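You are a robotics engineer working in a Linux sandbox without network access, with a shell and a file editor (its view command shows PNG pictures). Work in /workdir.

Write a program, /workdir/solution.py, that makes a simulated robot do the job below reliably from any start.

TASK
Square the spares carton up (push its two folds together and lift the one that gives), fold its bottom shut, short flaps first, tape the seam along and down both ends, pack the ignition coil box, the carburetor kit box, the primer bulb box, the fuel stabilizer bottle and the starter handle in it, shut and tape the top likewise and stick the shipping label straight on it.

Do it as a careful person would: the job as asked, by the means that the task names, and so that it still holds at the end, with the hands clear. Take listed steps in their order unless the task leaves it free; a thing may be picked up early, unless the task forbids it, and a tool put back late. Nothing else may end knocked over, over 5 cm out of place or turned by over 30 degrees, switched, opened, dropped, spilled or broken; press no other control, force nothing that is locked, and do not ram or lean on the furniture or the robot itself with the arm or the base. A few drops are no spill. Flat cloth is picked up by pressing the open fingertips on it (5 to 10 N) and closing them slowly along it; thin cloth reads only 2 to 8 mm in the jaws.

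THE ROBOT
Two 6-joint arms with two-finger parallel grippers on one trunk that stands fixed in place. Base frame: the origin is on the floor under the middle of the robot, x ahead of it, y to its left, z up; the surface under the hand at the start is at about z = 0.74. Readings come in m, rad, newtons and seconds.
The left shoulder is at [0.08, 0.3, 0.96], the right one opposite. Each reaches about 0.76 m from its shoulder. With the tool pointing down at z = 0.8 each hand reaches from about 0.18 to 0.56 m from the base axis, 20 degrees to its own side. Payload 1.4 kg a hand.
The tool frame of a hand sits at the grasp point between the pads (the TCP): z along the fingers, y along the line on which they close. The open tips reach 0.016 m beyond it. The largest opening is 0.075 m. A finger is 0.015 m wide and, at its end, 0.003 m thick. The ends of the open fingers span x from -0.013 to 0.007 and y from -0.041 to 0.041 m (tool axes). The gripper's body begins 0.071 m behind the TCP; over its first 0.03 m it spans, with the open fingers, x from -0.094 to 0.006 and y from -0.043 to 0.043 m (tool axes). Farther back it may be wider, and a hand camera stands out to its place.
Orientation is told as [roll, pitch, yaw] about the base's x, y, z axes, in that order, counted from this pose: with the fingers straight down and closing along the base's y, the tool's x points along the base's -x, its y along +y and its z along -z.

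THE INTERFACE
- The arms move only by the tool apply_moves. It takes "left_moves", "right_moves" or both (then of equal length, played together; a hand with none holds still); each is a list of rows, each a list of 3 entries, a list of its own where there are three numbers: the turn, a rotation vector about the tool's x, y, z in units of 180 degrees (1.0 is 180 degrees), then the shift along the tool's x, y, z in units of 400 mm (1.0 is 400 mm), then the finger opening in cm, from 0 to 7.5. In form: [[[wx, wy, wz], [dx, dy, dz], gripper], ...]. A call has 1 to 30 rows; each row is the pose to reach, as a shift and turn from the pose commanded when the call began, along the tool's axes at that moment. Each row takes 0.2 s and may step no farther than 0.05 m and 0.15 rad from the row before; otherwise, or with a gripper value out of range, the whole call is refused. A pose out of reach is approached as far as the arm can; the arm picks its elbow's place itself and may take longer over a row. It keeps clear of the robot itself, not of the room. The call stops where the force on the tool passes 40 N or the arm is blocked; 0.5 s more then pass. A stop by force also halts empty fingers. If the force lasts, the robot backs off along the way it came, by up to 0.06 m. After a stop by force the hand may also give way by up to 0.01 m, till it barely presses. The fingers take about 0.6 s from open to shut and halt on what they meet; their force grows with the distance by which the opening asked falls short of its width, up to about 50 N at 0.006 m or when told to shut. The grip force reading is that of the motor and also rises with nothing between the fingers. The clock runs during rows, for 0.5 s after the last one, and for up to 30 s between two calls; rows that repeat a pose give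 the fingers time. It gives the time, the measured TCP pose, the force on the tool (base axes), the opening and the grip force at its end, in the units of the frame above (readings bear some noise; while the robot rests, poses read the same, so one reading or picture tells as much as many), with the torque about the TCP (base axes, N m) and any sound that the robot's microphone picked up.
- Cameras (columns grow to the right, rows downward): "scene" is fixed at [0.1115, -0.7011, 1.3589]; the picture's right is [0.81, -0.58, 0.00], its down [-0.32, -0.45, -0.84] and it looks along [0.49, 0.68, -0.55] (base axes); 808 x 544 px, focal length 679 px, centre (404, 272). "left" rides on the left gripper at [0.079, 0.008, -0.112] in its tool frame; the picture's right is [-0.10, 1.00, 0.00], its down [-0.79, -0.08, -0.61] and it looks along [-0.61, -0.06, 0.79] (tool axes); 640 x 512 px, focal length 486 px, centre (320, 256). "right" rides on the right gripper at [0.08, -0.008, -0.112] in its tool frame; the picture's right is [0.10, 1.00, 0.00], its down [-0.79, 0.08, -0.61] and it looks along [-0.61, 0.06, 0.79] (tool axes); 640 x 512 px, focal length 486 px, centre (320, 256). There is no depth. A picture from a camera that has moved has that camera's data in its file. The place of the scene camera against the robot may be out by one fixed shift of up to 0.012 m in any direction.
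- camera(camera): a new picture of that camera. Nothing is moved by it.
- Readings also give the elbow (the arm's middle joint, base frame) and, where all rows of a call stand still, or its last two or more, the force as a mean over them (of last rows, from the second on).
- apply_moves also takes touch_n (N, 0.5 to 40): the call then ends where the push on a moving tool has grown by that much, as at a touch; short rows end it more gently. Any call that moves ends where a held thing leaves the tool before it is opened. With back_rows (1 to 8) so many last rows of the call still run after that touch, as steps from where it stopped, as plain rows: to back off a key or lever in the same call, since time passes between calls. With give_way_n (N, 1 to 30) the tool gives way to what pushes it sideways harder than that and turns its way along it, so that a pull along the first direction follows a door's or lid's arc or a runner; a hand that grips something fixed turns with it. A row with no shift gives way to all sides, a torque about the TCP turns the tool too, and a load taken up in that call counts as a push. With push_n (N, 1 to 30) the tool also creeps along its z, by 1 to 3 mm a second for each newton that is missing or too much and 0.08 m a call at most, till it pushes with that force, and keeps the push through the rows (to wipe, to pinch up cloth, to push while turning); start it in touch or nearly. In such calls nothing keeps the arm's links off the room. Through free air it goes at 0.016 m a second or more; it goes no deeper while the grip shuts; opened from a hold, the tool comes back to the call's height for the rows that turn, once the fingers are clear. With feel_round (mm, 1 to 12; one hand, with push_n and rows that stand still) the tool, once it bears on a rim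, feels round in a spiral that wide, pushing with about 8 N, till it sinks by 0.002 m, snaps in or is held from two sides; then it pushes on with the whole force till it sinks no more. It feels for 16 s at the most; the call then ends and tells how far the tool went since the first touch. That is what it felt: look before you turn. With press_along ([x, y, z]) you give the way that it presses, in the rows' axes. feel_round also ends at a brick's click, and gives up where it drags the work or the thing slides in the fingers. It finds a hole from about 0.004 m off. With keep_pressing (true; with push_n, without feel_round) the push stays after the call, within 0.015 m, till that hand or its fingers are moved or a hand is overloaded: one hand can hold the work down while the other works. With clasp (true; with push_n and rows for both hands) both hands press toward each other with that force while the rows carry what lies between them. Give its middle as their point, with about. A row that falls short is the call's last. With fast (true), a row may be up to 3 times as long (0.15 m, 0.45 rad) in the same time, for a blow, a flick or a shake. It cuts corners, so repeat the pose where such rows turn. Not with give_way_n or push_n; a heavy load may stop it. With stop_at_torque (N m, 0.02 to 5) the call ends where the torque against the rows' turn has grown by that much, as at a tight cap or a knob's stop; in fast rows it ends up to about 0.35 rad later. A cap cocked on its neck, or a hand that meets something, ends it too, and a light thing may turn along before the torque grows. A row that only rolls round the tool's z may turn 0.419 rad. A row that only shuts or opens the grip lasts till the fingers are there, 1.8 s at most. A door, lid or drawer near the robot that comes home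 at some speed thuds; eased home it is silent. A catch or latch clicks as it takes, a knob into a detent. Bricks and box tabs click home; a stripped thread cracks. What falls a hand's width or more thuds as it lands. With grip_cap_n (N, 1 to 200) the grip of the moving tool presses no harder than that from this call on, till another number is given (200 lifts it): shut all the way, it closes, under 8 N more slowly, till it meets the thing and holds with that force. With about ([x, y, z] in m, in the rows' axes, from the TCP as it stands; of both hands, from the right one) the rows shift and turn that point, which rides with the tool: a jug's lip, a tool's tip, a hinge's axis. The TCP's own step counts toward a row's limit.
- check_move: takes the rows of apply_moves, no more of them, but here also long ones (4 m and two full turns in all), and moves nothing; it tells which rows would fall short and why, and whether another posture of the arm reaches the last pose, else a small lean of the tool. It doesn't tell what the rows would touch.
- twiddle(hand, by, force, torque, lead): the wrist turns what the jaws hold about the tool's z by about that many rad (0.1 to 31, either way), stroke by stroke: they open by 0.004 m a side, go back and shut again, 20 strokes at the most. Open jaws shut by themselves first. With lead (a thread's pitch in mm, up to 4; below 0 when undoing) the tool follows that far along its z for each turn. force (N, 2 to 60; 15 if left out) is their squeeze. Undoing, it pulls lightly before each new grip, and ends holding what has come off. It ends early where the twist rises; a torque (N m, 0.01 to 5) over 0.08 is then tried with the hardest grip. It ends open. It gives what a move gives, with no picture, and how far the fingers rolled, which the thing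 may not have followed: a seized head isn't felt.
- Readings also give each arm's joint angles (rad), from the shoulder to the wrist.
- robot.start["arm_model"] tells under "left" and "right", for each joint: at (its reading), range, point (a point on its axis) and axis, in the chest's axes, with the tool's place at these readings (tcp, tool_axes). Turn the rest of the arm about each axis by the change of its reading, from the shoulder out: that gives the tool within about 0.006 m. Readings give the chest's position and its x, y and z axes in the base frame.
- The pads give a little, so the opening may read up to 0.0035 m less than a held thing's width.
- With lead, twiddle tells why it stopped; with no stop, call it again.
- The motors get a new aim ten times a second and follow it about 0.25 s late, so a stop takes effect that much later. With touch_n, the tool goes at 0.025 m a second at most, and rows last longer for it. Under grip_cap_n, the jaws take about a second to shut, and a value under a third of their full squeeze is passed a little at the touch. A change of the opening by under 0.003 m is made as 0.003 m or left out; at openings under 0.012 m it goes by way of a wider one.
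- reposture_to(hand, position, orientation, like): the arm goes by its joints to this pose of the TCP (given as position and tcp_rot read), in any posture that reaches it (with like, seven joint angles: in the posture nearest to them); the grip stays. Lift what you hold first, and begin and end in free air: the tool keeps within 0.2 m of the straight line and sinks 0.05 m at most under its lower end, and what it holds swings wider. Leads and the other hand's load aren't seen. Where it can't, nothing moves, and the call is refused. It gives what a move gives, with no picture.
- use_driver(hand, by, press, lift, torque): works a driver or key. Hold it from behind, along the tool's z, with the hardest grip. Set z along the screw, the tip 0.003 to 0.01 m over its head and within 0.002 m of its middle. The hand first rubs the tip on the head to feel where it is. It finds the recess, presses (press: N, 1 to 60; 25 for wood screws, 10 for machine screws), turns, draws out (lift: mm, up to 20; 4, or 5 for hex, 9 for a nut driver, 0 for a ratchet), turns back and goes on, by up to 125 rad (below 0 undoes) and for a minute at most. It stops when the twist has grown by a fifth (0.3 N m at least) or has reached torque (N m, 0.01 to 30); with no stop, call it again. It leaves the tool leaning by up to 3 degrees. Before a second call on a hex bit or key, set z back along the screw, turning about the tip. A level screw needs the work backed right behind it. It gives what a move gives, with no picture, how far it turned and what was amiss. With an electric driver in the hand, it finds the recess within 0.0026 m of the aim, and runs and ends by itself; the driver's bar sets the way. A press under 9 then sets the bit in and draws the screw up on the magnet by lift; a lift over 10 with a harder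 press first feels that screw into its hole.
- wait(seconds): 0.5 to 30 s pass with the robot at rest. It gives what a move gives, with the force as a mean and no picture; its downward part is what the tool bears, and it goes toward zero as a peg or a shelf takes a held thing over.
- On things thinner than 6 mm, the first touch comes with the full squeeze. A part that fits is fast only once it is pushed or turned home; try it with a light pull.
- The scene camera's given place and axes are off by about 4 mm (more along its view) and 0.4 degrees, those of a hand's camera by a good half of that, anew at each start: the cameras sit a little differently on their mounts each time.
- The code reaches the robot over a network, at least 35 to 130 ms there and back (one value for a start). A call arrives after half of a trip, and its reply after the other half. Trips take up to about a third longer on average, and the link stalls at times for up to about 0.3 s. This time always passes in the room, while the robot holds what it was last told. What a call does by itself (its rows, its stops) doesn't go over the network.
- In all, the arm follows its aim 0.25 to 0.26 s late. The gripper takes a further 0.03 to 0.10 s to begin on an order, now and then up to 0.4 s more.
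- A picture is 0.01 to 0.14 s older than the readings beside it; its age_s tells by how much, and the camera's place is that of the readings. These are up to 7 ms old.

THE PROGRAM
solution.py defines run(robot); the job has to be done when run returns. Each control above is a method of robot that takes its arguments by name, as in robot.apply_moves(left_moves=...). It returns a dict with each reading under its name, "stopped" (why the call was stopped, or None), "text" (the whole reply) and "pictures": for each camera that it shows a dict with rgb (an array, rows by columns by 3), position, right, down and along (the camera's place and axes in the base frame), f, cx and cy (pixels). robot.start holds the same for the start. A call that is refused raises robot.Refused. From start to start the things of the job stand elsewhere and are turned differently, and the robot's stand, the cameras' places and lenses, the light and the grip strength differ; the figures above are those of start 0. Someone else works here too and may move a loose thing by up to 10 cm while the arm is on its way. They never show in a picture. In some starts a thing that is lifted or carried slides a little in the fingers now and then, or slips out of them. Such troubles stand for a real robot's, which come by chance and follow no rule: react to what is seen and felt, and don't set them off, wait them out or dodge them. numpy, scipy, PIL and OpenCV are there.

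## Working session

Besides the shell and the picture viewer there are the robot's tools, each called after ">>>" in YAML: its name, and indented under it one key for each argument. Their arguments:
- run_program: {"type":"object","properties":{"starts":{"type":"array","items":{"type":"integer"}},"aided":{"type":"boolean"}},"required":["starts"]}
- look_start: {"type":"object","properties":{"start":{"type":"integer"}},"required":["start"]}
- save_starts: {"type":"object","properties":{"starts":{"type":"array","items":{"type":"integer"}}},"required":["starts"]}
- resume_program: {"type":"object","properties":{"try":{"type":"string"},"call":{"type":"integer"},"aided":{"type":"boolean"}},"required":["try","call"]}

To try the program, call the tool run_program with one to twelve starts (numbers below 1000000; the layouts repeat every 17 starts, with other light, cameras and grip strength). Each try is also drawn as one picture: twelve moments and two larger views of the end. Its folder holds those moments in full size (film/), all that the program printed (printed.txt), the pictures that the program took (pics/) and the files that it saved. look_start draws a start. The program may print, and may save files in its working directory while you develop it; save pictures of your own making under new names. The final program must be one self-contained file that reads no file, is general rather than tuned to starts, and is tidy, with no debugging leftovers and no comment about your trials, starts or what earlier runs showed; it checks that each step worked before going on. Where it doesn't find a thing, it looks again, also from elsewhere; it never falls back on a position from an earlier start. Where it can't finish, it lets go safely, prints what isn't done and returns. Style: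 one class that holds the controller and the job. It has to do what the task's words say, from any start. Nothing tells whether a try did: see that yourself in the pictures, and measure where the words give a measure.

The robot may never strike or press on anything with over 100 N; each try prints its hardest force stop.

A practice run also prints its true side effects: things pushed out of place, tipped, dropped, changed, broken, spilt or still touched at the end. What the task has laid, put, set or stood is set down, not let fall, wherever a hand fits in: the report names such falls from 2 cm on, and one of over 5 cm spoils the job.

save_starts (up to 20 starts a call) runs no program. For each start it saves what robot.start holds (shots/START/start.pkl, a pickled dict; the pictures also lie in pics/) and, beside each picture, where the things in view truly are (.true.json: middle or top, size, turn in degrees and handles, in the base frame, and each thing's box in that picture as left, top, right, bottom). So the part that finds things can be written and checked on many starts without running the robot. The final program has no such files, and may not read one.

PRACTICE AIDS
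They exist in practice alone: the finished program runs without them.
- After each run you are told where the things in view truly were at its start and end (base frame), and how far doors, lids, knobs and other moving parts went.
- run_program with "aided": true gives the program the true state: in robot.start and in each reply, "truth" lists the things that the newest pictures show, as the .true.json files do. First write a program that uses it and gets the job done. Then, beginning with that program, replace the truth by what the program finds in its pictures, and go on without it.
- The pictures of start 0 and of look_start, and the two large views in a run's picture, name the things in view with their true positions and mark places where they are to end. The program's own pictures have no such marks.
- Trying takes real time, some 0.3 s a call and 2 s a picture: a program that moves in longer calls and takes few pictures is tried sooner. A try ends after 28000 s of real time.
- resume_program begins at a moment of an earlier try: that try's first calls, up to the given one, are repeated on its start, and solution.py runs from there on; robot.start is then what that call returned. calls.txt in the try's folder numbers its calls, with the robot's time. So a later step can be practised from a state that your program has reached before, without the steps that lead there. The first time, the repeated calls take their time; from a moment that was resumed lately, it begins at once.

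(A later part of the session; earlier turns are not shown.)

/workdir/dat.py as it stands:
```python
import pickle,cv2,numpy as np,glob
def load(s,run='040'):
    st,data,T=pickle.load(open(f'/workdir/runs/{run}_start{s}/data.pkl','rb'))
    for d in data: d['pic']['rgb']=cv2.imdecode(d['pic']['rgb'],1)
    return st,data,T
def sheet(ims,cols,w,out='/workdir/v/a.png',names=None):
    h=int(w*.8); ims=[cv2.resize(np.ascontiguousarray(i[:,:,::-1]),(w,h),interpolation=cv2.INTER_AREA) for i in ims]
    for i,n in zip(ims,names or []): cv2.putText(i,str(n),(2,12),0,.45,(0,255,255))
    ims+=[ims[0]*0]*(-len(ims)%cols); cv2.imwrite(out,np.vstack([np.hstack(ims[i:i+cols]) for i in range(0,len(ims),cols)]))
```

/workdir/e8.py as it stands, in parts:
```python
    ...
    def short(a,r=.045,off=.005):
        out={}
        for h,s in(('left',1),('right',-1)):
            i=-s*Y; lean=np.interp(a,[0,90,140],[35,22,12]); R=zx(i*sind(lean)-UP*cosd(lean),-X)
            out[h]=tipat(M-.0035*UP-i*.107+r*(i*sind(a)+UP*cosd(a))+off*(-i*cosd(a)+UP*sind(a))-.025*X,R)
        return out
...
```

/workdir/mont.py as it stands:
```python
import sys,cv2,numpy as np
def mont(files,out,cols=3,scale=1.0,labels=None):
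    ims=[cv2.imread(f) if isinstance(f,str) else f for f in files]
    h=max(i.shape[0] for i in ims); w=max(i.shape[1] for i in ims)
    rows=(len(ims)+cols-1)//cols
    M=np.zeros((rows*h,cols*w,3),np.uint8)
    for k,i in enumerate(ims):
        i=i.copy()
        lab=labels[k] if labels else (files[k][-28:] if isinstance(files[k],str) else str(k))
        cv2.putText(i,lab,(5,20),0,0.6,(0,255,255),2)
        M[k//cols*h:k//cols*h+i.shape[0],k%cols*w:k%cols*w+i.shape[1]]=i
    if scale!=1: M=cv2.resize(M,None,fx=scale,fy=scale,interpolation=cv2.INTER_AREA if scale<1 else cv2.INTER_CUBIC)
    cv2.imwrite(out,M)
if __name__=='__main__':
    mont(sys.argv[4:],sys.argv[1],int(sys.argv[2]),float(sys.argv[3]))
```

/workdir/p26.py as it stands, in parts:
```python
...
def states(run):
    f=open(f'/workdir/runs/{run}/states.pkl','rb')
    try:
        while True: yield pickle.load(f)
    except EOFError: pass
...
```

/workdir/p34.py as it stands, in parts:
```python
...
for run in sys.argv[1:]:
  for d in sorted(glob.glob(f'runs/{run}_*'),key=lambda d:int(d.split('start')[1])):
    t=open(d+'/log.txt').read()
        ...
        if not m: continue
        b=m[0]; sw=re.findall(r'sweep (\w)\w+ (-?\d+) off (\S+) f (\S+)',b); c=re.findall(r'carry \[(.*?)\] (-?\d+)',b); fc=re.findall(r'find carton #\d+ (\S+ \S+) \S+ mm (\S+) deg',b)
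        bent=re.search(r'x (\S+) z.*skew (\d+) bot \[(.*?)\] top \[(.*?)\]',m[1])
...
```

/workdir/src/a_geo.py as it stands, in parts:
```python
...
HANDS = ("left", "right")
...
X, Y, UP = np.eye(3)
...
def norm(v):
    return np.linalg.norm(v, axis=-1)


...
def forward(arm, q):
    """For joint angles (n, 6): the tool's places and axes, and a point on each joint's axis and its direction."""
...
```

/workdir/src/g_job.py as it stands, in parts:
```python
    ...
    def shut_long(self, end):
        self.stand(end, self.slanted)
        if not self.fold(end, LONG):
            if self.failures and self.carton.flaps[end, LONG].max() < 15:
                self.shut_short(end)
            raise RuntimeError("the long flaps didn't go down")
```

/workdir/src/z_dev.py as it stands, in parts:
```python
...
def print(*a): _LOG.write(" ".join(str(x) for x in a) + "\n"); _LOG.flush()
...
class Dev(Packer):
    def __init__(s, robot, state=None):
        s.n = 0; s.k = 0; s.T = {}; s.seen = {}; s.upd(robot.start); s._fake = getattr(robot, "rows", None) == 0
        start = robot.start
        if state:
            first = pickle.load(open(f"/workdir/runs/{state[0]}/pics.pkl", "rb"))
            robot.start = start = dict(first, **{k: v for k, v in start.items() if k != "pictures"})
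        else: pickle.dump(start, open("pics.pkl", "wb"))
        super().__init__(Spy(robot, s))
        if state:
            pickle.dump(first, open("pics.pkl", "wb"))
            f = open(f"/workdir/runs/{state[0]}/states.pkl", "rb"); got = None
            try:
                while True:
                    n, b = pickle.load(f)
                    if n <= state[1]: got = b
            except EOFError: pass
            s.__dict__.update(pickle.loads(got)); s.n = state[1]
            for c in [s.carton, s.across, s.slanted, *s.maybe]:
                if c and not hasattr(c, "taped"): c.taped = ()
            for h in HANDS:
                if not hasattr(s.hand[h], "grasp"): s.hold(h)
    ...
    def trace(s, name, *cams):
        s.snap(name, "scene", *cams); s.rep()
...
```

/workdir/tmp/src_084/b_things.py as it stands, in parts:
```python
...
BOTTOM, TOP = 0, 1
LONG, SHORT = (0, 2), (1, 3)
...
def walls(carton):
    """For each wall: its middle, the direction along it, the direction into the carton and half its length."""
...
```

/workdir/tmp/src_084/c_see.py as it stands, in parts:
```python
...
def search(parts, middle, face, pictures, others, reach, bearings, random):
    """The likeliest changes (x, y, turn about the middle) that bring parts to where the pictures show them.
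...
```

```bash
cd /workdir && for r in 084_start33 084_start41 084_start45 075_start18 084_start48; do echo == $r; awk "/MARK folding the bottom's short/{f=1} f{print; n++} n>17{exit}" runs/$r/log.txt | cut -c1-200; done
```

```text
== 084_start33
MARK folding the bottom's short flaps call 179 t 381.9 cpu 57
   carry [ 0.42 -0.02] -36 [ 0.  0. -1.] 1.13
   find carton #192 5 1 -1 mm 0.1 deg sk 92/92 0.92 276 | -25 -4 -1 mm -52.6 deg sk 81/92 0.31 263
   plans [0.71, 0.85]
   sweep left 0 off 0.002 f 0.3 [-0.1 -0.3 -0.6]
   sweep right 1 off 0.002 f 0.2 [ 0.4 -0.1 -0.4]
   sweep left 10 off 0.003 f 4.8 [-1.9 -4.  -3.1]
   sweep right 20 off 0.002 f 4.6 [ 2.5  2.8 -3.1]
   sweep left 22 off 0.003 f 7.8 [-2.9 -5.9 -5. ]
   sweep right 32 off 0.015 f 6.5 [ 3.4  4.5 -3.3]
== bent #203 at [ 0.421 -0.015  0.864] x -35.1 z [-0. -0. -1.] skew 89 bot [16 85 25 94] top [0 0 1 ?]
  #203 t=419.9 l pt [0.453 0.03  0.97 ] e [4.5 8.7 6.3] deg [ 0.9 -1.4  0.6] F [3.7, 4.3, 3.7] w 0.0 38.3
  #203 t=419.9 r pt [ 0.388 -0.068  0.943] e [ -9.2 -11.9  -7.5] deg [-2.3  2.5 -1.2] F [-5.8, -6.7, 2.4] w 0.0 42.9
   find carton #210 5 -0 -1 mm -0.0 deg sk 89/88 0.95 306 | 5 -0 -1 mm -0.0 deg sk 89/88 0.95 306
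Trouble: the long flaps didn't go down
    at shut_long:1921 < attempt:2256 #210
== trouble #211 at [ 0.419 -0.018  0.864] x -35.0 z [-0.  0. -1.] skew 88 bot [4 84 10 94] top [0 ? 1 0]
   find carton #219 4 2 -1 mm 0.4 deg sk 89/88 0.93 310
== 084_start41
MARK folding the bottom's short flaps call 244 t 449.3 cpu 58
   carry [0.42 0.  ] -30 [ 0.  0. -1.] 0.87
   find carton #257 -1 1 -1 mm -0.2 deg sk 92/92 0.96 200 | -28 16 -1 mm -40.5 deg sk 79/92 0.42 242
   plans [0.8, 0.92]
   sweep left -3 off 0.002 f -0.4 [0.  0.5 0.6]
   sweep right 1 off 0.001 f -0.1 [-0.1 -0.1 -0.5]
   sweep left 12 off 0.001 f 4.8 [-1.6 -4.2 -2.4]
   sweep right 20 off 0.003 f 4.8 [ 1.7  3.7 -3. ]
   sweep left 26 off 0.002 f 7.1 [-2.7 -5.3 -4. ]
   sweep right 30 off 0.014 f 7.8 [ 3.1  6.2 -3.7]
== bent #267 at [0.423 0.007 0.864] x -27.9 z [-0.  0. -1.] skew 90 bot [14 94 31 95] top [-1 0 3 1]
  #267 t=487.8 l pt [0.444 0.05  0.965] e [3.8 6.1 1.9] deg [ 0.9 -1.2  0.4] F [4.1, 5.2, 3.4] w 0.0 14.9
  #267 t=487.8 r pt [ 0.39  -0.051  0.945] e [ -7.9 -12.9  -6.5] deg [-2.7  1.9  0.1] F [-3.4, -6.7, 2.7] w 0.0 40.2
   find carton #274 0 1 -1 mm -0.5 deg sk 88/88 0.89 255 | 0 1 -1 mm -0.4 deg sk 88/88 0.89 257
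Trouble: the long flaps didn't go down
    at shut_long:1921 < attempt:2256 #274
== trouble #275 at [0.42  0.003 0.864] x -27.9 z [-0.  0. -1.] skew 88 bot [3 94 13 95] top [0 ? ? 1]
   find carton #283 -1 1 -1 mm -0.2 deg sk 88/88 0.88 270
== 084_start45
MARK folding the bottom's short flaps call 233 t 423.1 cpu 54
   carry [ 0.42 -0.02] -36 [ 0.  0. -1.] 1.13
   find carton #246 -2 -0 -1 mm -0.1 deg sk 92/92 0.90 278 | -16 0 -1 mm -42.4 deg sk 90/92 0.26 321
   plans [0.7, 0.84]
   sweep left 2 off 0.002 f 0.3 [-0.1 -0.3 -0.3]
   sweep right 1 off 0.002 f 0.3 [ 0.2  0.2 -0.6]
   sweep left 12 off 0.003 f 5.2 [-2.  -4.4 -2.8]
   sweep right 18 off 0.001 f 5.0 [ 2.6  3.4 -3. ]
   sweep left 26 off 0.004 f 7.8 [-2.7 -5.9 -4.8]
   sweep right 30 off 0.011 f 7.1 [ 3.5  5.  -3.7]
   sweep left 45 off 0.007 f 7.7 [-2.9 -5.7 -4.7]
   sweep right 47 off 0.024 f 7.0 [ 3.6  5.3 -3.6]
== bent #258 at [ 0.429 -0.001  0.864] x -31.0 z [ 0. -0. -1.] skew 90 bot [13 90 55 95] top [-2 0 2 0]
  #258 t=462.4 l pt [0.441 0.019 0.952] e [ 0.8  7.4 -1.9] deg [ 2.1 -0.3  0.1] F [4.4, 3.9, 3.3] w 0.0 15.9
  #258 t=462.4 r pt [ 0.387 -0.064  0.931] e [-12.1 -15.3 -13.9] deg [-3.6  3.6 -1.3] F [-3.5, -5.1, 3.0] w 0.0 41.1
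   find carton #265 0 -2 -1 mm -0.4 deg sk 88/87 0.90 293 | 0 -2 -1 mm -0.4 deg sk 88/87 0.90 293
Trouble: the long flaps didn't go down
    at shut_long:1921 < attempt:2256 #265
== 075_start18
MARK folding the bottom's short flaps call 248 t 450.3 cpu 62
   carry [ 0.42 -0.02] -36 [ 0.  0. -1.] 1.13 (array([-1., -0., -0.]), {'left': ((150), (52), (0), (0)), 'right': ((240), (52), (180), (0))})
   find carton #261 0 4 -1 mm 0.3 deg sk 87/88 0.87 302 | -16 4 -1 mm -73.5 deg sk 96/88 0.34 256
   plans [0.74, 0.88]
   sweep left 0 off 0.002 f -0.1 [-0.4  0.4 -0. ]
   sweep right -1 off 0.001 f -0.2 [-0.  -0.2  0.5]
   sweep left 10 off 0.003 f 4.8 [-1.7 -4.2 -2.6]
   sweep right 18 off 0.002 f 4.4 [ 1.7  3.8 -1.8]
   sweep left 23 off 0.002 f 7.2 [-2.7 -5.4 -4.2]
   sweep right 36 off 0.001 f 6.9 [ 2.2  4.7 -4.8]
   sweep left 42 off 0.003 f 8.1 [-3.2 -4.7 -5.8]
   sweep right 61 off 0.003 f 5.5 [ 1.6  2.8 -4.4]
   sweep left 61 off 0.003 f 8.2 [-1.9 -3.1 -7.3]
   sweep right 87 off 0.003 f 4.4 [-0.2  0.7 -4.4]
   sweep left 81 off 0.002 f 7.5 [-0.7 -1.6 -7.4]
   sweep right 87 off 0.002 f 4.3 [-0.3  0.6 -4.3]
   sweep left 87 off 0.003 f 9.6 [ 0.9 -2.9 -9.5]
   sweep right 95 off 0.002 f 3.8 [-0.5  0.2 -3.8]
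== 084_start48
MARK folding the bottom's short flaps call 255 t 482.1 cpu 68
   carry [ 0.42 -0.02] -36 [ 0.  0. -1.] 1.13
   find carton #268 -9 6 -1 mm 0.4 deg sk 89/87 0.84 279 | -38 3 -1 mm -53.3 deg sk 82/87 0.37 244
   plans [0.75, 0.9]
   sweep left 2 off 0.002 f -0.0 [-0.2  0.1  0.6]
   sweep right 7 off 0.001 f 0.2 [ 0.1  0.2 -0.3]
   sweep left 13 off 0.003 f 5.3 [-1.5 -4.8 -2.5]
   sweep right 21 off 0.000 f 6.0 [ 1.8  4.6 -4.1]
   sweep left 31 off 0.002 f 7.2 [-2.5 -5.7 -3.8]
   sweep right 40 off 0.001 f 7.7 [ 2.7  4.9 -5.4]
   sweep left 54 off 0.002 f 7.6 [-2.9 -3.7 -6. ]
   sweep right 62 off 0.002 f 7.7 [ 2.2  3.3 -6.6]
   sweep left 79 off 0.005 f 7.8 [-1.4 -2.2 -7.5]
   sweep right 89 off 0.002 f 6.2 [-0.1  0.4 -6.2]
   sweep left 88 off 0.003 f 9.6 [ 1.  -3.  -9.5]
   sweep right 88 off 0.002 f 6.2 [-0.1  0.4 -6.2]
== bent #281 at [ 0.425 -0.028  0.864] x -33.0 z [-0. -0. -1.] skew 88 bot [87 92 90 95] top [? ? -1 ?]
  #281 t=520.7 l pt [ 0.426 -0.005  0.919] e [-1.3  3.   5. ] deg [ 0.3 -0.4  0.5] F [-0.7, 0.2, 8.1] w 0.0 12.8
```

```bash
cd /workdir && ls tmp | head -50; cat src/a_geo.py | sed -n 1,200p
```

```text
dbg1.py
dbg2.py
f
fake0.txt
fake1.txt
fake10.txt
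fake11.txt
fake12.txt
fake13.txt
fake14.txt
fake15.txt
fake16.txt
fake2.txt
fake3.txt
fake4.txt
fake5.txt
fake6.txt
fake7.txt
fake8.txt
fake9.txt
log.txt
mark_half.pkl
mark_held.pkl
mark_long.pkl
o1
o1.txt
o2
o2.txt
p
p30.txt
src_072
src_0729
src_073
src_074
src_075
src_080
src_084
states.pkl
table0.pkl
table1.pkl
table10.pkl
table11.pkl
table12.pkl
table13.pkl
table14.pkl
table15.pkl
table16.pkl
table2.pkl
table3.pkl
table4.pkl
"""Squares a flat carton up, shuts and tapes its bottom, packs it, shuts and tapes its top and labels it."""
import re
from functools import cache, reduce
from itertools import product
from types import SimpleNamespace

import cv2
import numpy as np
from scipy.spatial.transform import Rotation

HANDS = ("left", "right")
SIDE = {"left": 1, "right": -1}
OTHER = {"left": "right", "right": "left"}
X, Y, UP = np.eye(3)
ZERO = np.zeros(3)
DOWN = np.diag([-1.0, 1.0, -1.0])
CUBE = np.array(list(product((-1, 0, 1), repeat=3)))
TABLE = 0.74

# The arms: which of the seven readings are real joints, how stiff they are (N m / rad), the lag that
# their friction leaves (rad) and how far they give beyond what their motors read (rad / N m).
JOINTS = [0, 1, 3, 4, 5, 6]
STIFFNESS = np.array([80.0, 80.0, 80.0, 10.0, 10.0, 10.0])
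FRICTION = np.array([0.007, 0.007, 0.010, 0.009, 0.007, 0.009])
FLEX = np.radians([0.09, 0.09, 0.12, 0.3, 0.3, 0.3])
TIP = np.array([-0.003, 0.0, 0.016])
COLUMN, ARM_BALLS = np.array([0.06, 0.3, 0.0]), 11


# ---------------------------------------------------------------- geometry

def vec(*values):
    return np.array(values, float)


def norm(v):
    return np.linalg.norm(v, axis=-1)


def unit(v):
    return v / (norm(v)[..., None] + 1e-12)


def sin(degrees):
    return np.sin(np.radians(degrees))


def cos(degrees):
    return np.cos(np.radians(degrees))


def wrap(degrees, period=360):
    return (degrees + period / 2) % period - period / 2


def heading(v):
    return np.degrees(np.arctan2(v[1], v[0]))


def level(degrees):
    """The level unit vector with this heading."""
    return vec(cos(degrees), sin(degrees), 0)


def turn(rotvec):
    return Rotation.from_rotvec(rotvec).as_matrix()


def about(axis, degrees):
    return turn(np.multiply.outer(np.radians(degrees), axis))


def rotvec_of(R):
    return Rotation.from_matrix(R).as_rotvec()


def frame(z, x):
    """The axes with z as given and x as near to the given as can be."""
    z = unit(z)
    x = unit(x - z * (x @ z))
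    return np.stack([x, np.cross(z, x), z], 1)


def box_distance(points, boxes):
    """Signed distances of points (..., 3) from boxes (centre, axes, half sizes): (..., boxes)."""
    centre, axes, half = (np.array(part) for part in zip(*boxes))
    local = points @ axes.transpose(1, 0, 2).reshape(3, -1) - np.einsum("bi,bij->bj", centre, axes).ravel()
    out = np.abs(local.reshape(*points.shape[:-1], -1, 3)) - half
    beyond = np.maximum(out, 0)
    return np.sqrt(np.einsum("...i,...i", beyond, beyond)) + np.minimum(out.max(-1), 0)


def moved(boxes, origin, axes):
    return [(origin + axes @ c, axes @ R, half) for c, R, half in boxes]


# ---------------------------------------------------------------- arms

def make_arm(model, chest, chest_axes):
    """An arm's geometry in the base frame, with its errors: joint offsets (6), base shift (3), camera mount (6)."""
    axis = unit(np.array(model["axis"])[JOINTS] @ chest_axes)
    return SimpleNamespace(
        at=np.array(model["at"])[JOINTS], range=np.array(model["range"])[JOINTS],
        point=np.array(model["point"])[JOINTS] @ chest_axes + chest, axis=axis,
        skew=np.array([np.cross(np.eye(3), a) for a in axis]),
        tcp=np.array(model["tcp"]) @ chest_axes + chest,
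        tool=Rotation.from_matrix((np.array(model["tool_axes"]) @ chest_axes).T).as_matrix(), error=np.zeros(15))


def forward(arm, q):
    """For joint angles (n, 6): the tool's places and axes, and a point on each joint's axis and its direction."""
    d = np.atleast_2d(q) - arm.at
    R, t = np.broadcast_to(np.eye(3), (len(d), 3, 3)), np.zeros((len(d), 3))
    points, axes = [], []
    for i, K in enumerate(arm.skew):
        points.append(R @ arm.point[i] + t)
        axes.append(R @ arm.axis[i])
        R = R @ (np.eye(3) + np.sin(d[:, i, None, None]) * K + (1 - np.cos(d[:, i, None, None])) * (K @ K))
        t = points[-1] - R @ arm.point[i]
    return R @ arm.tcp + t, R @ arm.tool, np.stack(points, 1), np.stack(axes, 1)


def inverse(arm, p, R):
    """Joint angles for tool poses (n, 3), (n, 3, 3) in closed form, and how far inside their ranges they lie."""
    p, R = np.atleast_2d(p), R.reshape(-1, 3, 3)
    across, z0 = arm.axis[1], arm.tool[:, 2]
    out0 = np.cross(across, UP)

    def planar(v):
        return v @ out0 + 1j * v[2]

    wrist0 = arm.point[5] + arm.axis[5] * ((arm.point[4] - arm.point[5]) @ arm.axis[5])
    upper, fore = planar(arm.point[2] - arm.point[1]), planar(arm.point[3] - arm.point[2])
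    wrist = p + R @ (arm.tool.T @ (wrist0 - arm.tcp)) - arm.point[0]
    swing = np.arctan2(wrist[:, 1], wrist[:, 0])
    out = np.stack([np.cos(swing), np.sin(swing), 0 * swing], 1)
    z = R[:, :, 2]
    pitch = -np.angle(((z * out).sum(1) + 1j * z[:, 2]) / planar(z0))
    span = ((wrist * out).sum(1) + 1j * wrist[:, 2] - planar(wrist0 - arm.point[3]) * np.exp(-1j * pitch)
            - planar(arm.point[1] - arm.point[0]))
    stretch = (abs(span) ** 2 - abs(upper) ** 2 - abs(fore) ** 2) / (2 * abs(upper) * abs(fore))
    elbow = np.arccos(np.clip(stretch, -1, 1)) + np.angle(fore / upper)
    shoulder = -np.angle(span / (upper + fore * np.exp(-1j * elbow)))
    yaw = np.arcsin(np.clip((z * np.cross(UP, out)).sum(1), -1, 1)) - np.arcsin(z0 @ across)
    link = planar(arm.axis[4]) * np.exp(-1j * pitch)
    link = out * link.real[:, None] + UP * link.imag[:, None]
    roll = np.angle((arm.axis[4] @ (arm.tool[:, 0] + 1j * arm.tool[:, 1])) / (link * (R[:, :, 0] + 1j * R[:, :, 1])).sum(1))
    q = arm.at + np.stack([
        np.sign(arm.axis[0, 2]) * (swing - np.arctan2(out0[1], out0[0])), shoulder, elbow, pitch - shoulder - elbow,
        yaw * np.sign(np.cross(arm.axis[4], z0) @ across), roll * np.sign(arm.axis[5] @ z0)], 1)
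    middle = arm.range.mean(1)
    q = (q - middle + np.pi) % (2 * np.pi) - np.pi + middle
    margin = np.minimum(q - arm.range[:, 0], arm.range[:, 1] - q).min(1)
    return q, np.min([margin, 1.2 * (0.99 - stretch), 3 * (norm(wrist[:, :2]) - 0.06)], 0)


def joint_torques(points, axes, at, force):
    """The torques about the joints of a force (n, 3) that acts at (n, 3)."""
    return (np.cross(axes, at[:, None] - points) * np.reshape(force, (-1, 1, 3))).sum(2)


def own_weight(arm, q):
    """The torques of the arm's own weight about its joints."""
    p, R, P, A = forward(arm, q)
    lumps = np.stack([(P[:, 1] + P[:, 2]) / 2, P[:, 2], (P[:, 2] + P[:, 3]) / 2, P[:, 3], P[:, 4], P[:, 5],
                      p + R @ vec(-0.04, 0, -0.08)], 1)
    mass = (vec(2, 2, 3, 3, 4, 5, 6) > np.arange(6)[:, None]) * vec(1, 0.4, 0.6, 0.4, 0.4, 0.4, 0.7)
    lever = mass @ lumps - mass.sum(1)[:, None] * P
    return -9.81 * (A[..., 0] * lever[..., 1] - A[..., 1] * lever[..., 0])


def hand_balls(side, opening):
    """Balls (x, y, z, radius) in the tool's axes that fill the hand; the first four are the fingertips."""
    gap = opening / 200
    balls = [(x, s * (gap + 0.0015), 0.0135, 0.0025) for s in (-1, 1) for x in (-0.006, 0.0)]
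    for z, back, radius in ((0.003, -0.011, 0.003), (-0.008, -0.016, 0.004), (-0.02, -0.03, 0.006),
                            (-0.034, -0.05, 0.008), (-0.048, -0.068, 0.01), (-0.062, -0.086, 0.011)):
        for x in np.linspace(back + radius, 0.006 - radius, int((0.006 - back) / (2.6 * radius)) + 1):
            balls += [(x, s * (gap + radius), z, radius) for s in (-1, 1)]
    balls += [(x, y, -0.086, 0.017) for x in (-0.079, -0.044, -0.009) for y in (-0.029, 0, 0.029)]
    balls += [(-0.044, 0, -0.115, 0.034), (-0.044, 0, -0.15, 0.034)]
    balls += [(0.01, side * 0.004, -0.125, 0.012), (0.035, side * 0.006, -0.125, 0.009),
              (0.058, side * 0.007, -0.124, 0.009), (0.087, side * 0.008, -0.123, 0.021)]
    return np.array(balls)


def arm_balls(arm, q, carried):
    """Centres (n, m, 3) and radii (m) of the balls that fill the hand with what it carries, and the arm."""
    p, R, P, A = forward(arm, q)
    upper, fore = P[:, 2] - P[:, 1], P[:, 3] - P[:, 2]
    crank = 0.06 * unit(np.cross(fore, A[:, 1]))
    wrist = p + R @ vec(-0.044, 0, -0.167)
    links = [P[:, 1] + f * upper for f in (0.3, 0.55, 0.8, 1.0)]
    links += [P[:, 2] + f * fore + (1 - f) * crank for f in (0.2, 0.4, 0.6, 0.8, 1.0)]
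    links += [(P[:, 3] + wrist) / 2, wrist + 0.055 * unit(P[:, 4] - wrist)]
    centres = np.concatenate([p[:, None] + carried[:, :3] @ R.transpose(0, 2, 1), np.stack(links, 1)], 1)
    return centres + arm.error[6:9], np.r_[carried[:, 3], 0.04, 0.04, 0.04, 0.048, 0.048, np.full(6, 0.038)]


def tool_turns(step=10, rolls=24):
```

```bash
cd /workdir && cat > p35.py <<'EOF'
from p5 import *
import re
for run in sys.argv[1:]:
  for d in sorted(glob.glob(f'runs/{run}_*'),key=lambda d:int(d.split('start')[1])):
    t=open(d+'/log.txt').read()
    m=re.search(r"MARK folding the bottom's short.*?find carton #(\d+) (\S+ \S+) \S+ mm (\S+) deg sk (\S+).*?== bent #(\d+)",t,re.S)
    if not m: continue
    sw=re.findall(r'sweep (\w)\w+ (-?\d+) off (\S+) f (\S+)',m[0])
    f=open(d+'/states.pkl','rb'); S=[]
    try:
        while True:
            n,b=pickle.load(f)
            if int(m[1])<n<int(m[5]): S.append((n,pickle.loads(b)))
    except EOFError: pass
    out=[]
    for h in HANDS:
      # first state with push
      for n,s in S:
        if norm(s['hand'][h].push)>1:
            c=s['carton']; p,R,_,_=forward(s['arm'][h],s['hand'][h].q); R=R[0]
            mid,al,inw,_=walls(c); w=sorted(LONG,key=lambda i:-mid[i][1])[h=='right']
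            F=np.array([inw[w],np.cross(UP,inw[w]),UP])
            out.append(f"{h[0]} w{w} z{(F@R[:,2]).round(2)} y{(F@R[:,1]).round(2)}"); break
    print(d[5:].replace('_start','_'),m[2],m[4],out[1],'OFF',[int(float(o)*1e3) for hh,a,o,f in sw if hh=='r'][:4])
EOF
python3 p35.py 075 084
```

```text
075_17 -7 0 90/89 r w0 z[ 0.45  0.1  -0.89] y[ 0.89 -0.05  0.45] OFF [2, 2, 1, 2]
075_18 0 4 87/88 r w0 z[ 0.44  0.14 -0.89] y[0.89 0.02 0.45] OFF [1, 2, 1, 3]
075_19 -5 -0 90/90 r w0 z[ 0.44  0.15 -0.89] y[0.89 0.05 0.45] OFF [2, 2, 2, 4]
075_21 -1 -5 92/88 r w0 z[ 0.44  0.15 -0.89] y[0.89 0.05 0.45] OFF [1, 3, 3, 2]
075_23 -3 7 89/89 r w0 z[ 0.44  0.15 -0.89] y[0.89 0.04 0.45] OFF [2, 1, 2, 1]
075_25 -6 4 89/89 r w0 z[ 0.44  0.15 -0.89] y[0.89 0.05 0.45] OFF [3, 1, 1, 3]
075_26 3 2 88/88 r w0 z[ 0.44  0.15 -0.89] y[0.89 0.03 0.45] OFF [2, 1, 1, 3]
075_27 -7 -2 92/92 r w0 z[ 0.44  0.15 -0.89] y[0.89 0.04 0.45] OFF [1, 2, 1, 2]
075_28 -11 -1 91/92 r w0 z[ 0.44  0.16 -0.89] y[-0.89  0.19 -0.4 ] OFF [2, 2, 3, 4]
075_29 -4 -1 89/88 r w0 z[ 0.44  0.14 -0.89] y[0.89 0.03 0.45] OFF [0, 2, 2, 2]
075_30 4 9 91/92 r w0 z[ 0.44  0.15 -0.89] y[0.89 0.05 0.45] OFF [2, 1, 2, 3]
075_31 -11 1 91/88 r w0 z[ 0.44  0.15 -0.89] y[-0.89  0.21 -0.4 ] OFF [2, 3, 3, 1]
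084_32 -0 5 90/89 r w0 z[ 0.44  0.15 -0.89] y[0.89 0.05 0.45] OFF [1, 3, 3, 4]
084_33 5 1 92/92 r w0 z[ 0.43  0.17 -0.89] y[-0.9   0.18 -0.4 ] OFF [2, 2, 15]
084_34 -3 1 88/88 r w0 z[ 0.45  0.1  -0.89] y[ 0.89 -0.06  0.45] OFF [2, 1, 13, 9]
084_35 0 2 92/91 r w0 z[ 0.44  0.15 -0.89] y[0.89 0.05 0.45] OFF [2, 2, 11, 20]
084_36 -7 -5 88/87 r w0 z[ 0.44  0.14 -0.89] y[0.89 0.01 0.45] OFF [2, 3, 3, 1]
084_37 -5 1 87/87 r w0 z[ 0.44  0.13 -0.89] y[0.89 0.   0.45] OFF [2, 2, 9, 7]
084_38 7 -3 90/89 r w0 z[ 0.44  0.16 -0.89] y[0.89 0.06 0.45] OFF [3, 3, 8, 20]
084_39 -15 -4 92/91 r w0 z[ 0.43  0.17 -0.89] y[-0.9   0.18 -0.4 ] OFF [2, 2, 4, 2]
084_41 -1 1 92/92 r w0 z[ 0.45  0.11 -0.89] y[ 0.89 -0.03  0.45] OFF [1, 3, 14]
084_42 -9 1 88/87 r w0 z[ 0.44  0.15 -0.89] y[0.89 0.04 0.45] OFF [1, 3, 3, 3]
084_45 -2 -0 92/92 r w0 z[ 0.43  0.17 -0.89] y[-0.9   0.17 -0.4 ] OFF [2, 1, 11, 24]
084_48 -9 6 89/87 r w0 z[ 0.44  0.13 -0.89] y[0.89 0.01 0.45] OFF [1, 0, 1, 2]
```

```bash
cd /workdir && for f in a_geo d_move g_job b_things; do diff tmp/src_075/$f.py src/$f.py | cut -c1-190; done | head -150
```

```text
9d8
< from scipy.optimize import least_squares
13c13
<         self.table = self.across = self.slanted = None
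---
>         self.table = self.across = self.slanted = self.pinch = None
15c15
<         self.fallen, self.homes, self.sealed = None, {}, set()
---
>         self.astray, self.homes, self.sealed = None, {}, set()
97c97
<             if hand.load in WARES and self.reading[h + "_width"] < WARES[hand.load].width - 0.012:
---
>             if hand.load in WARES and self.reading[h + "_width"] < jaw_width(hand.load, hand.grasp) - 0.012:
99c99
<                 self.things[name], self.fallen = lying(name, thing.origin, about(UP, heading(thing.axes[:, 0]))), (name, h)
---
>                 self.things[name], self.astray = lying(name, thing.origin, about(UP, heading(thing.axes[:, 0]))), (name, h)
5c5,7
<         """How both hands clasp the carton by two walls and take it to the goal: their ways and the plan's worth."""
---
>         """How both hands clasp the carton by two walls and take it to the goal: their ways and the plan's worth.
> 
>         A carton that is tipped is clasped a little above its weight's middle, so that it hangs as it is to stand."""
13a16
>         pivot = (0.012 * goal.axes[2] + 0.011 * UP * len(start.taped)) * (start.axes[2] @ goal.axes[2] < 0.5)
17c20
<             spot = normal * (np.abs(normal) @ vec(LENGTH, WIDTH, 0) / 2 + CARD + gap)
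---
>             spot = pivot + normal * (np.abs(normal) @ vec(LENGTH, WIDTH, 0) / 2 + CARD + gap)
33,35c36
<         return SimpleNamespace(worth=worth, goal=goal, ways=ways,
<                                note=(normal, {h: (around[k], lean[k], flip[k], roll[k]) for h, k in picks.items()}),  #D
<                                )
---
>         return SimpleNamespace(worth=worth, goal=goal, ways=ways)
38c39
<         print("   carry", plan.goal.origin[:2], round(heading(plan.goal.axes[:, 0])), plan.goal.axes[:, 2].round(), round(plan.worth, 2), str(plan.note).replace("np.int64", ""))  #D
---
>         print("   carry", plan.goal.origin[:2], round(heading(plan.goal.axes[:, 0])), plan.goal.axes[:, 2].round(), round(plan.worth, 2))  #D
47c48
<     def good_enough(plans):
---
>     def good_enough(plans, worth=0.35):
52c53
<             if plan.worth > 0.35:
---
>             if plan.worth > worth:
45,46c45,46
<           "primer bulb box": make_spare((0.05, 0.04, 0.032), (0, -0.037, 0.026), (-0.008, 0.008), 0.04),
<           "starter handle": make_spare((0.044, 0.078, 0.02), (0, 0.027, 0.036), (0.01, 0.01), 0.026)}
---
>           "primer bulb box": make_spare((0.05, 0.04, 0.032), (0, -0.039, 0.026), (-0.008, 0.008), 0.04),
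>           "starter handle": make_spare((0.044, 0.078, 0.02), (0, 0.029, 0.036), (0.01, 0.01), 0.026)}
49c49
< # The label's feeder has its front toward -y, and the label juts out over it.
---
> # The label's feeder has its front toward -y, and the label juts out over it. A label that is held droops by so many degrees.
51c51
< PINCH, LABEL_ASIDE = 0.014, 0.028
---
> FEEDER_EDGE, LABEL_ASIDE, DROOP = vec(0, -0.06, 0.074), 0.028, 14
57a58
> SHAPES["label"] = [LABEL_BOX]
78a80,81
> LOOKS["label"] = [([LABEL_BOX], "white")]
> ON_TABLE = ["tape gun", "label feeder", "leaflet", *list(SPARES)[::-1]]
181a185,189
> 
> 
> def jaw_width(name, grasp):
>     """How wide a thing is between the jaws."""
>     return SPARES[name].size[2] if abs(grasp[1][2, 1]) > 0.5 else WARES[name].width
```

```bash
cd /workdir && cat rs.sh e32.py b2.sh; grep -n "CREASE" src/b_things.py; sed -n 195,204p runs/084_start33/calls.txt | cut -c1-150; sed -n 1,45p src/b_things.py
```

```text
#!/bin/bash
# rs.sh RUN CALL "first step words" N  -> solution.py continues N steps from there
cat > e34.py <<F
def run(robot):
    d = Dev(robot, state=('$1',$2))
    steps = d.steps(); i = next(i for i, s in enumerate(steps) if "$3" in s[0])
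    try: $5; d.work(steps[i:i+$4])
    except Exception: print(traceback.format_exc()[-900:])
    d.snap("end")
F
sed -i 's/try: ; /try: /' e34.py; ./b2.sh e34.py
def run(robot):
    d = Dev(robot)
    try: d.work(d.steps())
    except Exception: print(traceback.format_exc()[-900:])
    d.snap("end")
#!/bin/bash
cat src/[a-y]_*.py src/z_dev.py "$@" > solution.py; python3 -m py_compile solution.py
9:CREASE = (0.3, 0.23)
195 413.8 s camera
196 413.9 s camera
197 414.1 s camera
198 415.2 s apply_moves
199 416.2 s apply_moves
200 417.2 s apply_moves
201 418.6 s apply_moves
202 419.9 s apply_moves
203 420.0 s camera
204 421.1 s wait


# ---------------------------------------------------------------- the things of the job

LENGTH, WIDTH, HEIGHT, CARD, FLAP = 0.21, 0.15, 0.096, 0.0035, 0.075
FLAT = vec((LENGTH + WIDTH) / 2 + CARD, HEIGHT / 2 + FLAP, 1)
BOTTOM, TOP = 0, 1
LONG, SHORT = (0, 2), (1, 3)
CREASE = (0.3, 0.23)
FURNITURE = [(vec(0.5, 0, TABLE - 0.05), np.eye(3), vec(0.6, 0.9, 0.05)),
             (vec(0.05, 0, 0.8), np.eye(3), vec(0.125, 0.445, 0.065)),
             (vec(0, 0, 1.3), np.eye(3), vec(0.05, 0.05, 0.5))]

# The tape gun as it lies on its side: x from the handle to the roller, z up from the table. The roller's middle is
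# given as it sags when the gun is held by its handle.
ROLLER, ROLLER_RADIUS = vec(0.1425, -0.048, 0.024), 0.012
ROLL, HANDLE = vec(0.039, 0.008, 0.031), vec(-0.0875, -0.0185, 0.0285)
GUN_BOXES = [(HANDLE, np.eye(3), vec(0.066, 0.011, 0.017)), (ROLL, np.eye(3), vec(0.05, 0.05, 0.027)),
             (vec(0.115, -0.027, 0.028), about(UP, -40), vec(0.047, 0.017, 0.028))]
GUN_BALLS = np.array([(*(HANDLE + x * X), 0.018) for x in (-0.05, -0.02, 0.01, 0.04)]
                     + [(*(ROLL + 0.036 * level(a) + z * UP), 0.018) for a in range(0, 360, 45) for z in (-0.012, 0.012)]
                     + [(*(ROLLER + vec(x, y, z)), 0.012) for x, y in ((0, 0), (-0.022, 0.016), (-0.045, 0.025))
                        for z in (-0.011, 0.007, 0.021)])
GUN_GRASP = vec(-0.04, -0.0185, 0.023), np.diag([1.0, -1.0, -1.0])

# How far the roller goes down the ends and how near to an edge, how hard it presses, and how the gun's nose
# leads (degrees) at places along the seam.
LEGS, BRINK, ROLLER_FORCE = 0.046, 0.01, 5.5
LEANS = [-0.1, -0.02, 0.1, 0.12], [0, -5, -44, -48]


def make_spare(size, slot, stretch, width):
    size = vec(*size)
    balls = np.c_[CUBE[1::3] * (size - size[2]) / 2 + size[2] / 2 * UP, np.full(9, size[2] / 2 + 0.002)]
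    return SimpleNamespace(size=size, slot=vec(*slot), stretch=stretch, width=width, squeeze=15, weight=0.7,
                           middle=size[2] / 2 * UP, balls=balls)


# The spares in the order of packing: the size (the jaws close along y), the place on the carton's floor (along,
# across, up), and the stretch of x and the width at which to grip. What is tall goes to the middle, so that the
# short flaps can be creased down into the carton.
SPARES = {"carburetor kit box": make_spare((0.075, 0.048, 0.024), (-0.045, -0.032, 0), (-0.024, 0.024), 0.048),
          "fuel stabilizer bottle": make_spare((0.088, 0.044, 0.026), (0.046, -0.032, 0), (-0.026, 0.006), 0.044),
          "ignition coil box": make_spare((0.085, 0.052, 0.036), (0, 0.031, 0), (-0.02, 0.02), 0.052),
          "primer bulb box": make_spare((0.05, 0.04, 0.032), (0, -0.039, 0.026), (-0.008, 0.008), 0.04),
```

```bash
cd /workdir && cat > e35.py <<'EOF'
def run(robot):
    d = Dev(robot, state=('084_start33',179))
    mv = d.move
    def move(ways, **k):
        mv(ways, **k)
        if k.get('speed') == 0.07: d.trace("step", "right")
    d.move = move
    try: d.shut_long(BOTTOM)
    except Exception: print(traceback.format_exc()[-300:])
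EOF
./b2.sh e35.py
```

```text
(no output)
```

>>> resume_program:
  try: "084_start33"
  call: 179
  aided: true

```text
start 33: the program ran to its end; ended at 382 s after 0 calls; force stops 0; side effects: none; picture: runs/085_start33/film.png
truly, at the start (base frame, m): spares carton middle [0.334, 0.103, 0.742], turned -83.0 degrees; ignition coil box middle [0.621, 0.263, 0.758], turned -125.0 degrees; spares carton inside top [0.293, 0.098, 0.818], turned -83.0 degrees; carburetor kit box middle [0.326, 0.469, 0.752], turned 43.0 degrees; primer bulb box middle [0.5, 0.224, 0.756], turned -19.0 degrees; fuel stabilizer bottle middle [0.627, 0.386, 0.753], turned -25.0 degrees; starter handle middle [0.385, 0.354, 0.75], turned -41.0 degrees; shipping label middle [0.633, -0.36, 0.815], turned -97.0 degrees; spares carton back bottom flap middle [0.267, -0.057, 0.751], turned to 0.0 degrees (shut 90.0, open 0.0); spares carton right bottom flap middle [0.274, -0.086, 0.744], turned to -0.0 degrees (shut 90.0, open 0.0); spares carton back wall middle [0.352, -0.046, 0.751], turned to 178.0 degrees (shut 90.0, open 0.0); spares carton right wall middle [0.356, -0.076, 0.744], turned to 2.0 degrees (shut 90.0, open 0.0); spares carton front bottom flap middle [0.249, 0.092, 0.742], turned to 0.0 degrees (shut 90.0, open 0.0); spares carton left bottom flap middle [0.249, 0.123, 0.748], turned to 0.0 degrees (shut 90.0, open 0.0); spares carton back top flap middle [0.438, -0.036, 0.751], turned to 0.0 degrees (shut 90.0, open 0.0); spares carton left wall middle [0.331, 0.133, 0.748], turned to 2.0 degrees (shut 90.0, open 0.0)
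truly, at the end (base frame, m): spares carton middle [0.311, 0.0, 0.864], turned -93.0 degrees; ignition coil box middle [0.621, 0.263, 0.758], turned -125.0 degrees; spares carton inside top [0.388, -0.004, 0.906], turned -93.0 degrees; carburetor kit box middle [0.326, 0.469, 0.752], turned 43.0 degrees; primer bulb box middle [0.5, 0.224, 0.756], turned -19.0 degrees; fuel stabilizer bottle middle [0.627, 0.386, 0.753], turned -25.0 degrees; starter handle middle [0.385, 0.354, 0.75], turned -41.0 degrees; shipping label middle [0.633, -0.36, 0.815], turned -97.0 degrees; spares carton front bottom flap middle [0.312, 0.0, 0.95], turned to 1.3 degrees (shut 90.0, open 0.0); spares carton right bottom flap middle [0.386, -0.076, 0.912], turned to 84.9 degrees (shut 90.0, open 0.0); spares carton left bottom flap middle [0.39, 0.062, 0.905], turned to 94.6 degrees (shut 90.0, open 0.0); spares carton right wall middle [0.382, -0.114, 0.864], turned to 87.4 degrees (shut 90.0, open 0.0); spares carton left wall middle [0.393, 0.1, 0.864], turned to 87.4 degrees (shut 90.0, open 0.0); spares carton back bottom flap middle [0.464, -0.014, 0.95], turned to 0.0 degrees (shut 90.0, open 0.0); spares carton front top flap middle [0.312, 0.0, 0.778], turned to 0.3 degrees (shut 90.0, open 0.0); spares carton left top flap middle [0.393, 0.1, 0.782], turned to -0.0 degrees (shut 90.0, open 0.0)
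truly, parts that move: spares carton back bottom flap turns from 90 (shut) to 0 (open) degrees: 0 at the start, 0 to 0 on the way, 0 at the end; spares carton right bottom flap turns from 90 (shut) to 0 (open) degrees: -0 at the start, -0 to 140.5 on the way, 84.9 at the end; spares carton back wall turns from 90 (shut) to 0 (open) degrees: 178 at the start, 45.7 to 178 on the way, 92.6 at the end; spares carton right wall turns from 90 (shut) to 0 (open) degrees: 2 at the start, 2 to 134.4 on the way, 87.4 at the end; spares carton front bottom flap turns from 90 (shut) to 0 (open) degrees: 0 at the start, 0 to 1.3 on the way, 1.3 at the end; spares carton left bottom flap turns from 90 (shut) to 0 (open) degrees: 0 at the start, 0 to 156.6 on the way, 94.6 at the end; spares carton back top flap turns from 90 (shut) to 0 (open) degrees: 0 at the start, 0 to 0.2 on the way, 0.2 at the end; spares carton left wall turns from 90 (shut) to 0 (open) degrees: 2 at the start, 2 to 134.4 on the way, 87.4 at the end
```

```bash
cd /workdir && cat runs/085_start33/log.txt | cut -c1-250; cat runs/085_start33/printed.txt | tail -5
```

```text
   carry [ 0.42 -0.02] -36 [ 0.  0. -1.] 1.13
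^^^^
  File "solution.py", line 2352, in play
    s.save()
    ~~~~~~^^
  File "solution.py", line 2349, in save
    b = pickle.dumps({k: v for k, v in s.__dict__.items() if k not in ("robot", "reading", "turns") and not k.startswith("_")})
AttributeError: Can't get local object 'run.<locals>.move'
```

```bash
cd /workdir && cat > e35.py <<'EOF'
class D2(Dev):
    def move(s, ways, **k):
        super().move(ways, **k)
        if k.get('speed') == 0.07: s.trace("step", "right")
def run(robot):
    d = D2(robot, state=('084_start33',179))
    try: d.shut_long(BOTTOM)
    except Exception: print(traceback.format_exc()[-300:])
EOF
./b2.sh e35.py
```

```text
(no output)
```

>>> resume_program:
  try: "084_start33"
  call: 179
  aided: true

```text
start 33: the program ran to its end; ended at 428 s after 35 calls; force stops 0; side effects: none; picture: runs/086_start33/film.png
truly, at the start (base frame, m): spares carton middle [0.334, 0.103, 0.742], turned -83.0 degrees; ignition coil box middle [0.621, 0.263, 0.758], turned -125.0 degrees; spares carton inside top [0.293, 0.098, 0.818], turned -83.0 degrees; carburetor kit box middle [0.326, 0.469, 0.752], turned 43.0 degrees; primer bulb box middle [0.5, 0.224, 0.756], turned -19.0 degrees; fuel stabilizer bottle middle [0.627, 0.386, 0.753], turned -25.0 degrees; starter handle middle [0.385, 0.354, 0.75], turned -41.0 degrees; shipping label middle [0.633, -0.36, 0.815], turned -97.0 degrees; spares carton back bottom flap middle [0.267, -0.057, 0.751], turned to 0.0 degrees (shut 90.0, open 0.0); spares carton right bottom flap middle [0.274, -0.086, 0.744], turned to -0.0 degrees (shut 90.0, open 0.0); spares carton back wall middle [0.352, -0.046, 0.751], turned to 178.0 degrees (shut 90.0, open 0.0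); spares carton right wall middle [0.356, -0.076, 0.744], turned to 2.0 degrees (shut 90.0, open 0.0); spares carton front bottom flap middle [0.249, 0.092, 0.742], turned to 0.0 degrees (shut 90.0, open 0.0); spares carton left bottom flap middle [0.249, 0.123, 0.748], turned to 0.0 degrees (shut 90.0, open 0.0); spares carton back top flap middle [0.438, -0.036, 0.751], turned to 0.0 degrees (shut 90.0, open 0.0); spares carton left wall middle [0.331, 0.133, 0.748], turned to 2.0 degrees (shut 90.0, open 0.0)
truly, at the end (base frame, m): spares carton middle [0.375, -0.08, 0.864], turned -34.0 degrees; ignition coil box middle [0.621, 0.263, 0.758], turned -125.0 degrees; carburetor kit box middle [0.326, 0.469, 0.752], turned 43.0 degrees; primer bulb box middle [0.5, 0.224, 0.756], turned -19.0 degrees; shipping label middle [0.633, -0.36, 0.815], turned -97.0 degrees; spares carton front bottom flap middle [0.375, -0.079, 0.95], turned to 1.5 degrees (shut 90.0, open 0.0); spares carton left bottom flap middle [0.362, 0.02, 0.905], turned to 94.5 degrees (shut 90.0, open 0.0); spares carton left wall middle [0.331, 0.042, 0.864], turned to 88.2 degrees (shut 90.0, open 0.0); spares carton back bottom flap middle [0.46, 0.039, 0.95], turned to 10.8 degrees (shut 90.0, open 0.0); spares carton right bottom flap middle [0.477, -0.056, 0.912], turned to 84.7 degrees (shut 90.0, open 0.0); spares carton back wall middle [0.464, 0.045, 0.864], turned to 91.8 degrees (shut 90.0, open 0.0); spares carton right wall middle [0.508, -0.078, 0.864], turned to 88.2 degrees (shut 90.0, open 0.0); spares carton left top flap middle [0.331, 0.042, 0.782], turned to -0.0 degrees (shut 90.0, open 0.0); spares carton front top flap middle [0.375, -0.08, 0.778], turned to -0.5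 degrees (shut 90.0, open 0.0); red tape gun middle [0.405, -0.425, 0.769], turned 97.0 degrees; spares carton back top flap middle [0.464, 0.044, 0.778], turned to 1.3 degrees (shut 90.0, open 0.0)
truly, parts that move: spares carton back bottom flap turns from 90 (shut) to 0 (open) degrees: 0 at the start, 0 to 26.2 on the way, 10.8 at the end; spares carton right bottom flap turns from 90 (shut) to 0 (open) degrees: -0 at the start, -0 to 84.9 on the way, 84.7 at the end; spares carton back wall turns from 90 (shut) to 0 (open) degrees: 178 at the start, 89.2 to 178 on the way, 91.8 at the end; spares carton right wall turns from 90 (shut) to 0 (open) degrees: 2 at the start, 2 to 90.8 on the way, 88.2 at the end; spares carton front bottom flap turns from 90 (shut) to 0 (open) degrees: 0 at the start, 0 to 14.3 on the way, 1.5 at the end; spares carton left bottom flap turns from 90 (shut) to 0 (open) degrees: 0 at the start, 0 to 94.6 on the way, 94.5 at the end; spares carton back top flap turns from 90 (shut) to 0 (open) degrees: 0 at the start, 0 to 1.5 on the way, 1.3 at the end; spares carton left wall turns from 90 (shut) to 0 (open) degrees: 2 at the start, 2 to 90.8 on the way, 88.2 at the end
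```

```bash
cd /workdir && cat runs/086_start33/log.txt | cut -c1-200; ls runs/086_start33
```

```text
   carry [ 0.42 -0.02] -36 [ 0.  0. -1.] 1.13
   find carton #192 4 0 -1 mm 0.1 deg sk 91/91 0.92 278 | -26 -4 -1 mm -53.0 deg sk 81/91 0.33 261
   plans [0.69, 0.85]
   sweep left 0 off 0.001 f 0.2 [-0.2 -0.1 -0. ]
   sweep right 5 off 0.001 f 0.0 [ 0.1 -0.   0.3]
== step #203 at [ 0.42  -0.019  0.864] x -35.5 z [ 0.  0. -1.] skew 90 bot [12 84 10 94] top [0 0 0 0]
  #203 t=418.3 l pt [0.462 0.037 0.973] e [ 8.3 10.   4.9] deg [ 0.5 -1.7  0.7] F [3.5, 3.5, 0.6] w 0.0 37.7
  #203 t=418.3 r pt [ 0.385 -0.071  0.958] e [-2.2 -3.8  0.3] deg [-0.3  0.4 -0.3] F [-4.5, -6.0, 2.0] w 0.0 42.7
   sweep left 9 off 0.002 f 4.9 [-2.1 -4.  -3.1]
   sweep right 22 off 0.001 f 4.5 [ 2.4  2.9 -2.7]
== step #206 at [ 0.421 -0.015  0.864] x -34.3 z [ 0. -0. -1.] skew 90 bot [14 84 26 94] top [0 0 1 0]
  #206 t=419.7 l pt [0.453 0.027 0.972] e [3.6 7.1 7. ] deg [ 0.4 -0.8  0.1] F [4.3, 3.7, 3.6] w 0.0 37.8
  #206 t=419.7 r pt [ 0.387 -0.071  0.943] e [ -8.  -14.9  -6.5] deg [-2.5  2.6 -1.3] F [-5.4, -6.0, 2.5] w 0.0 43.3
   sweep left 22 off 0.004 f 6.9 [-2.1 -5.5 -4.4]
   sweep right 31 off 0.015 f 7.1 [ 3.6  4.9 -3.7]
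== bent #207 at [ 0.421 -0.016  0.864] x -34.3 z [ 0. -0. -1.] skew 90 bot [14 84 26 94] top [0 0 1 0]
  #207 t=419.7 l pt [0.453 0.027 0.972] e [3.6 7.1 7. ] deg [ 0.4 -0.8  0.1] F [4.3, 3.7, 3.6] w 0.0 37.8
  #207 t=419.7 r pt [ 0.387 -0.071  0.943] e [ -8.  -14.9  -6.5] deg [-2.5  2.6 -1.3] F [-5.4, -6.0, 2.5] w 0.0 43.3
   find carton #214 4 -1 -1 mm -0.2 deg sk 89/88 0.96 304 | 4 -1 -1 mm -0.2 deg sk 89/88 0.96 304
Traceback (most recent call last):
  File "solution.py", line 2405, in run
    try: d.shut_long(BOTTOM)
         ~~~~~~~~~~~^^^^^^^^
  File "solution.py", line 1921, in shut_long
    raise RuntimeError("the long flaps didn't go down")
RuntimeError: the long flaps didn't go down

calls.txt
film
film.png
log.txt
pics
pics.pkl
printed.txt
s06_step_right.jpg
s06_step_scene.jpg
s07_step_right.jpg
s07_step_scene.jpg
s08_bent_scene.jpg
solution.py
states.pkl
```

```bash
cd /workdir && python3 mont.py v/a.png 2 1.0 runs/086_start33/s06_step_right.jpg runs/086_start33/s07_step_right.jpg runs/086_start33/s06_step_scene.jpg runs/086_start33/s07_step_scene.jpg
```

```text
(no output)
```

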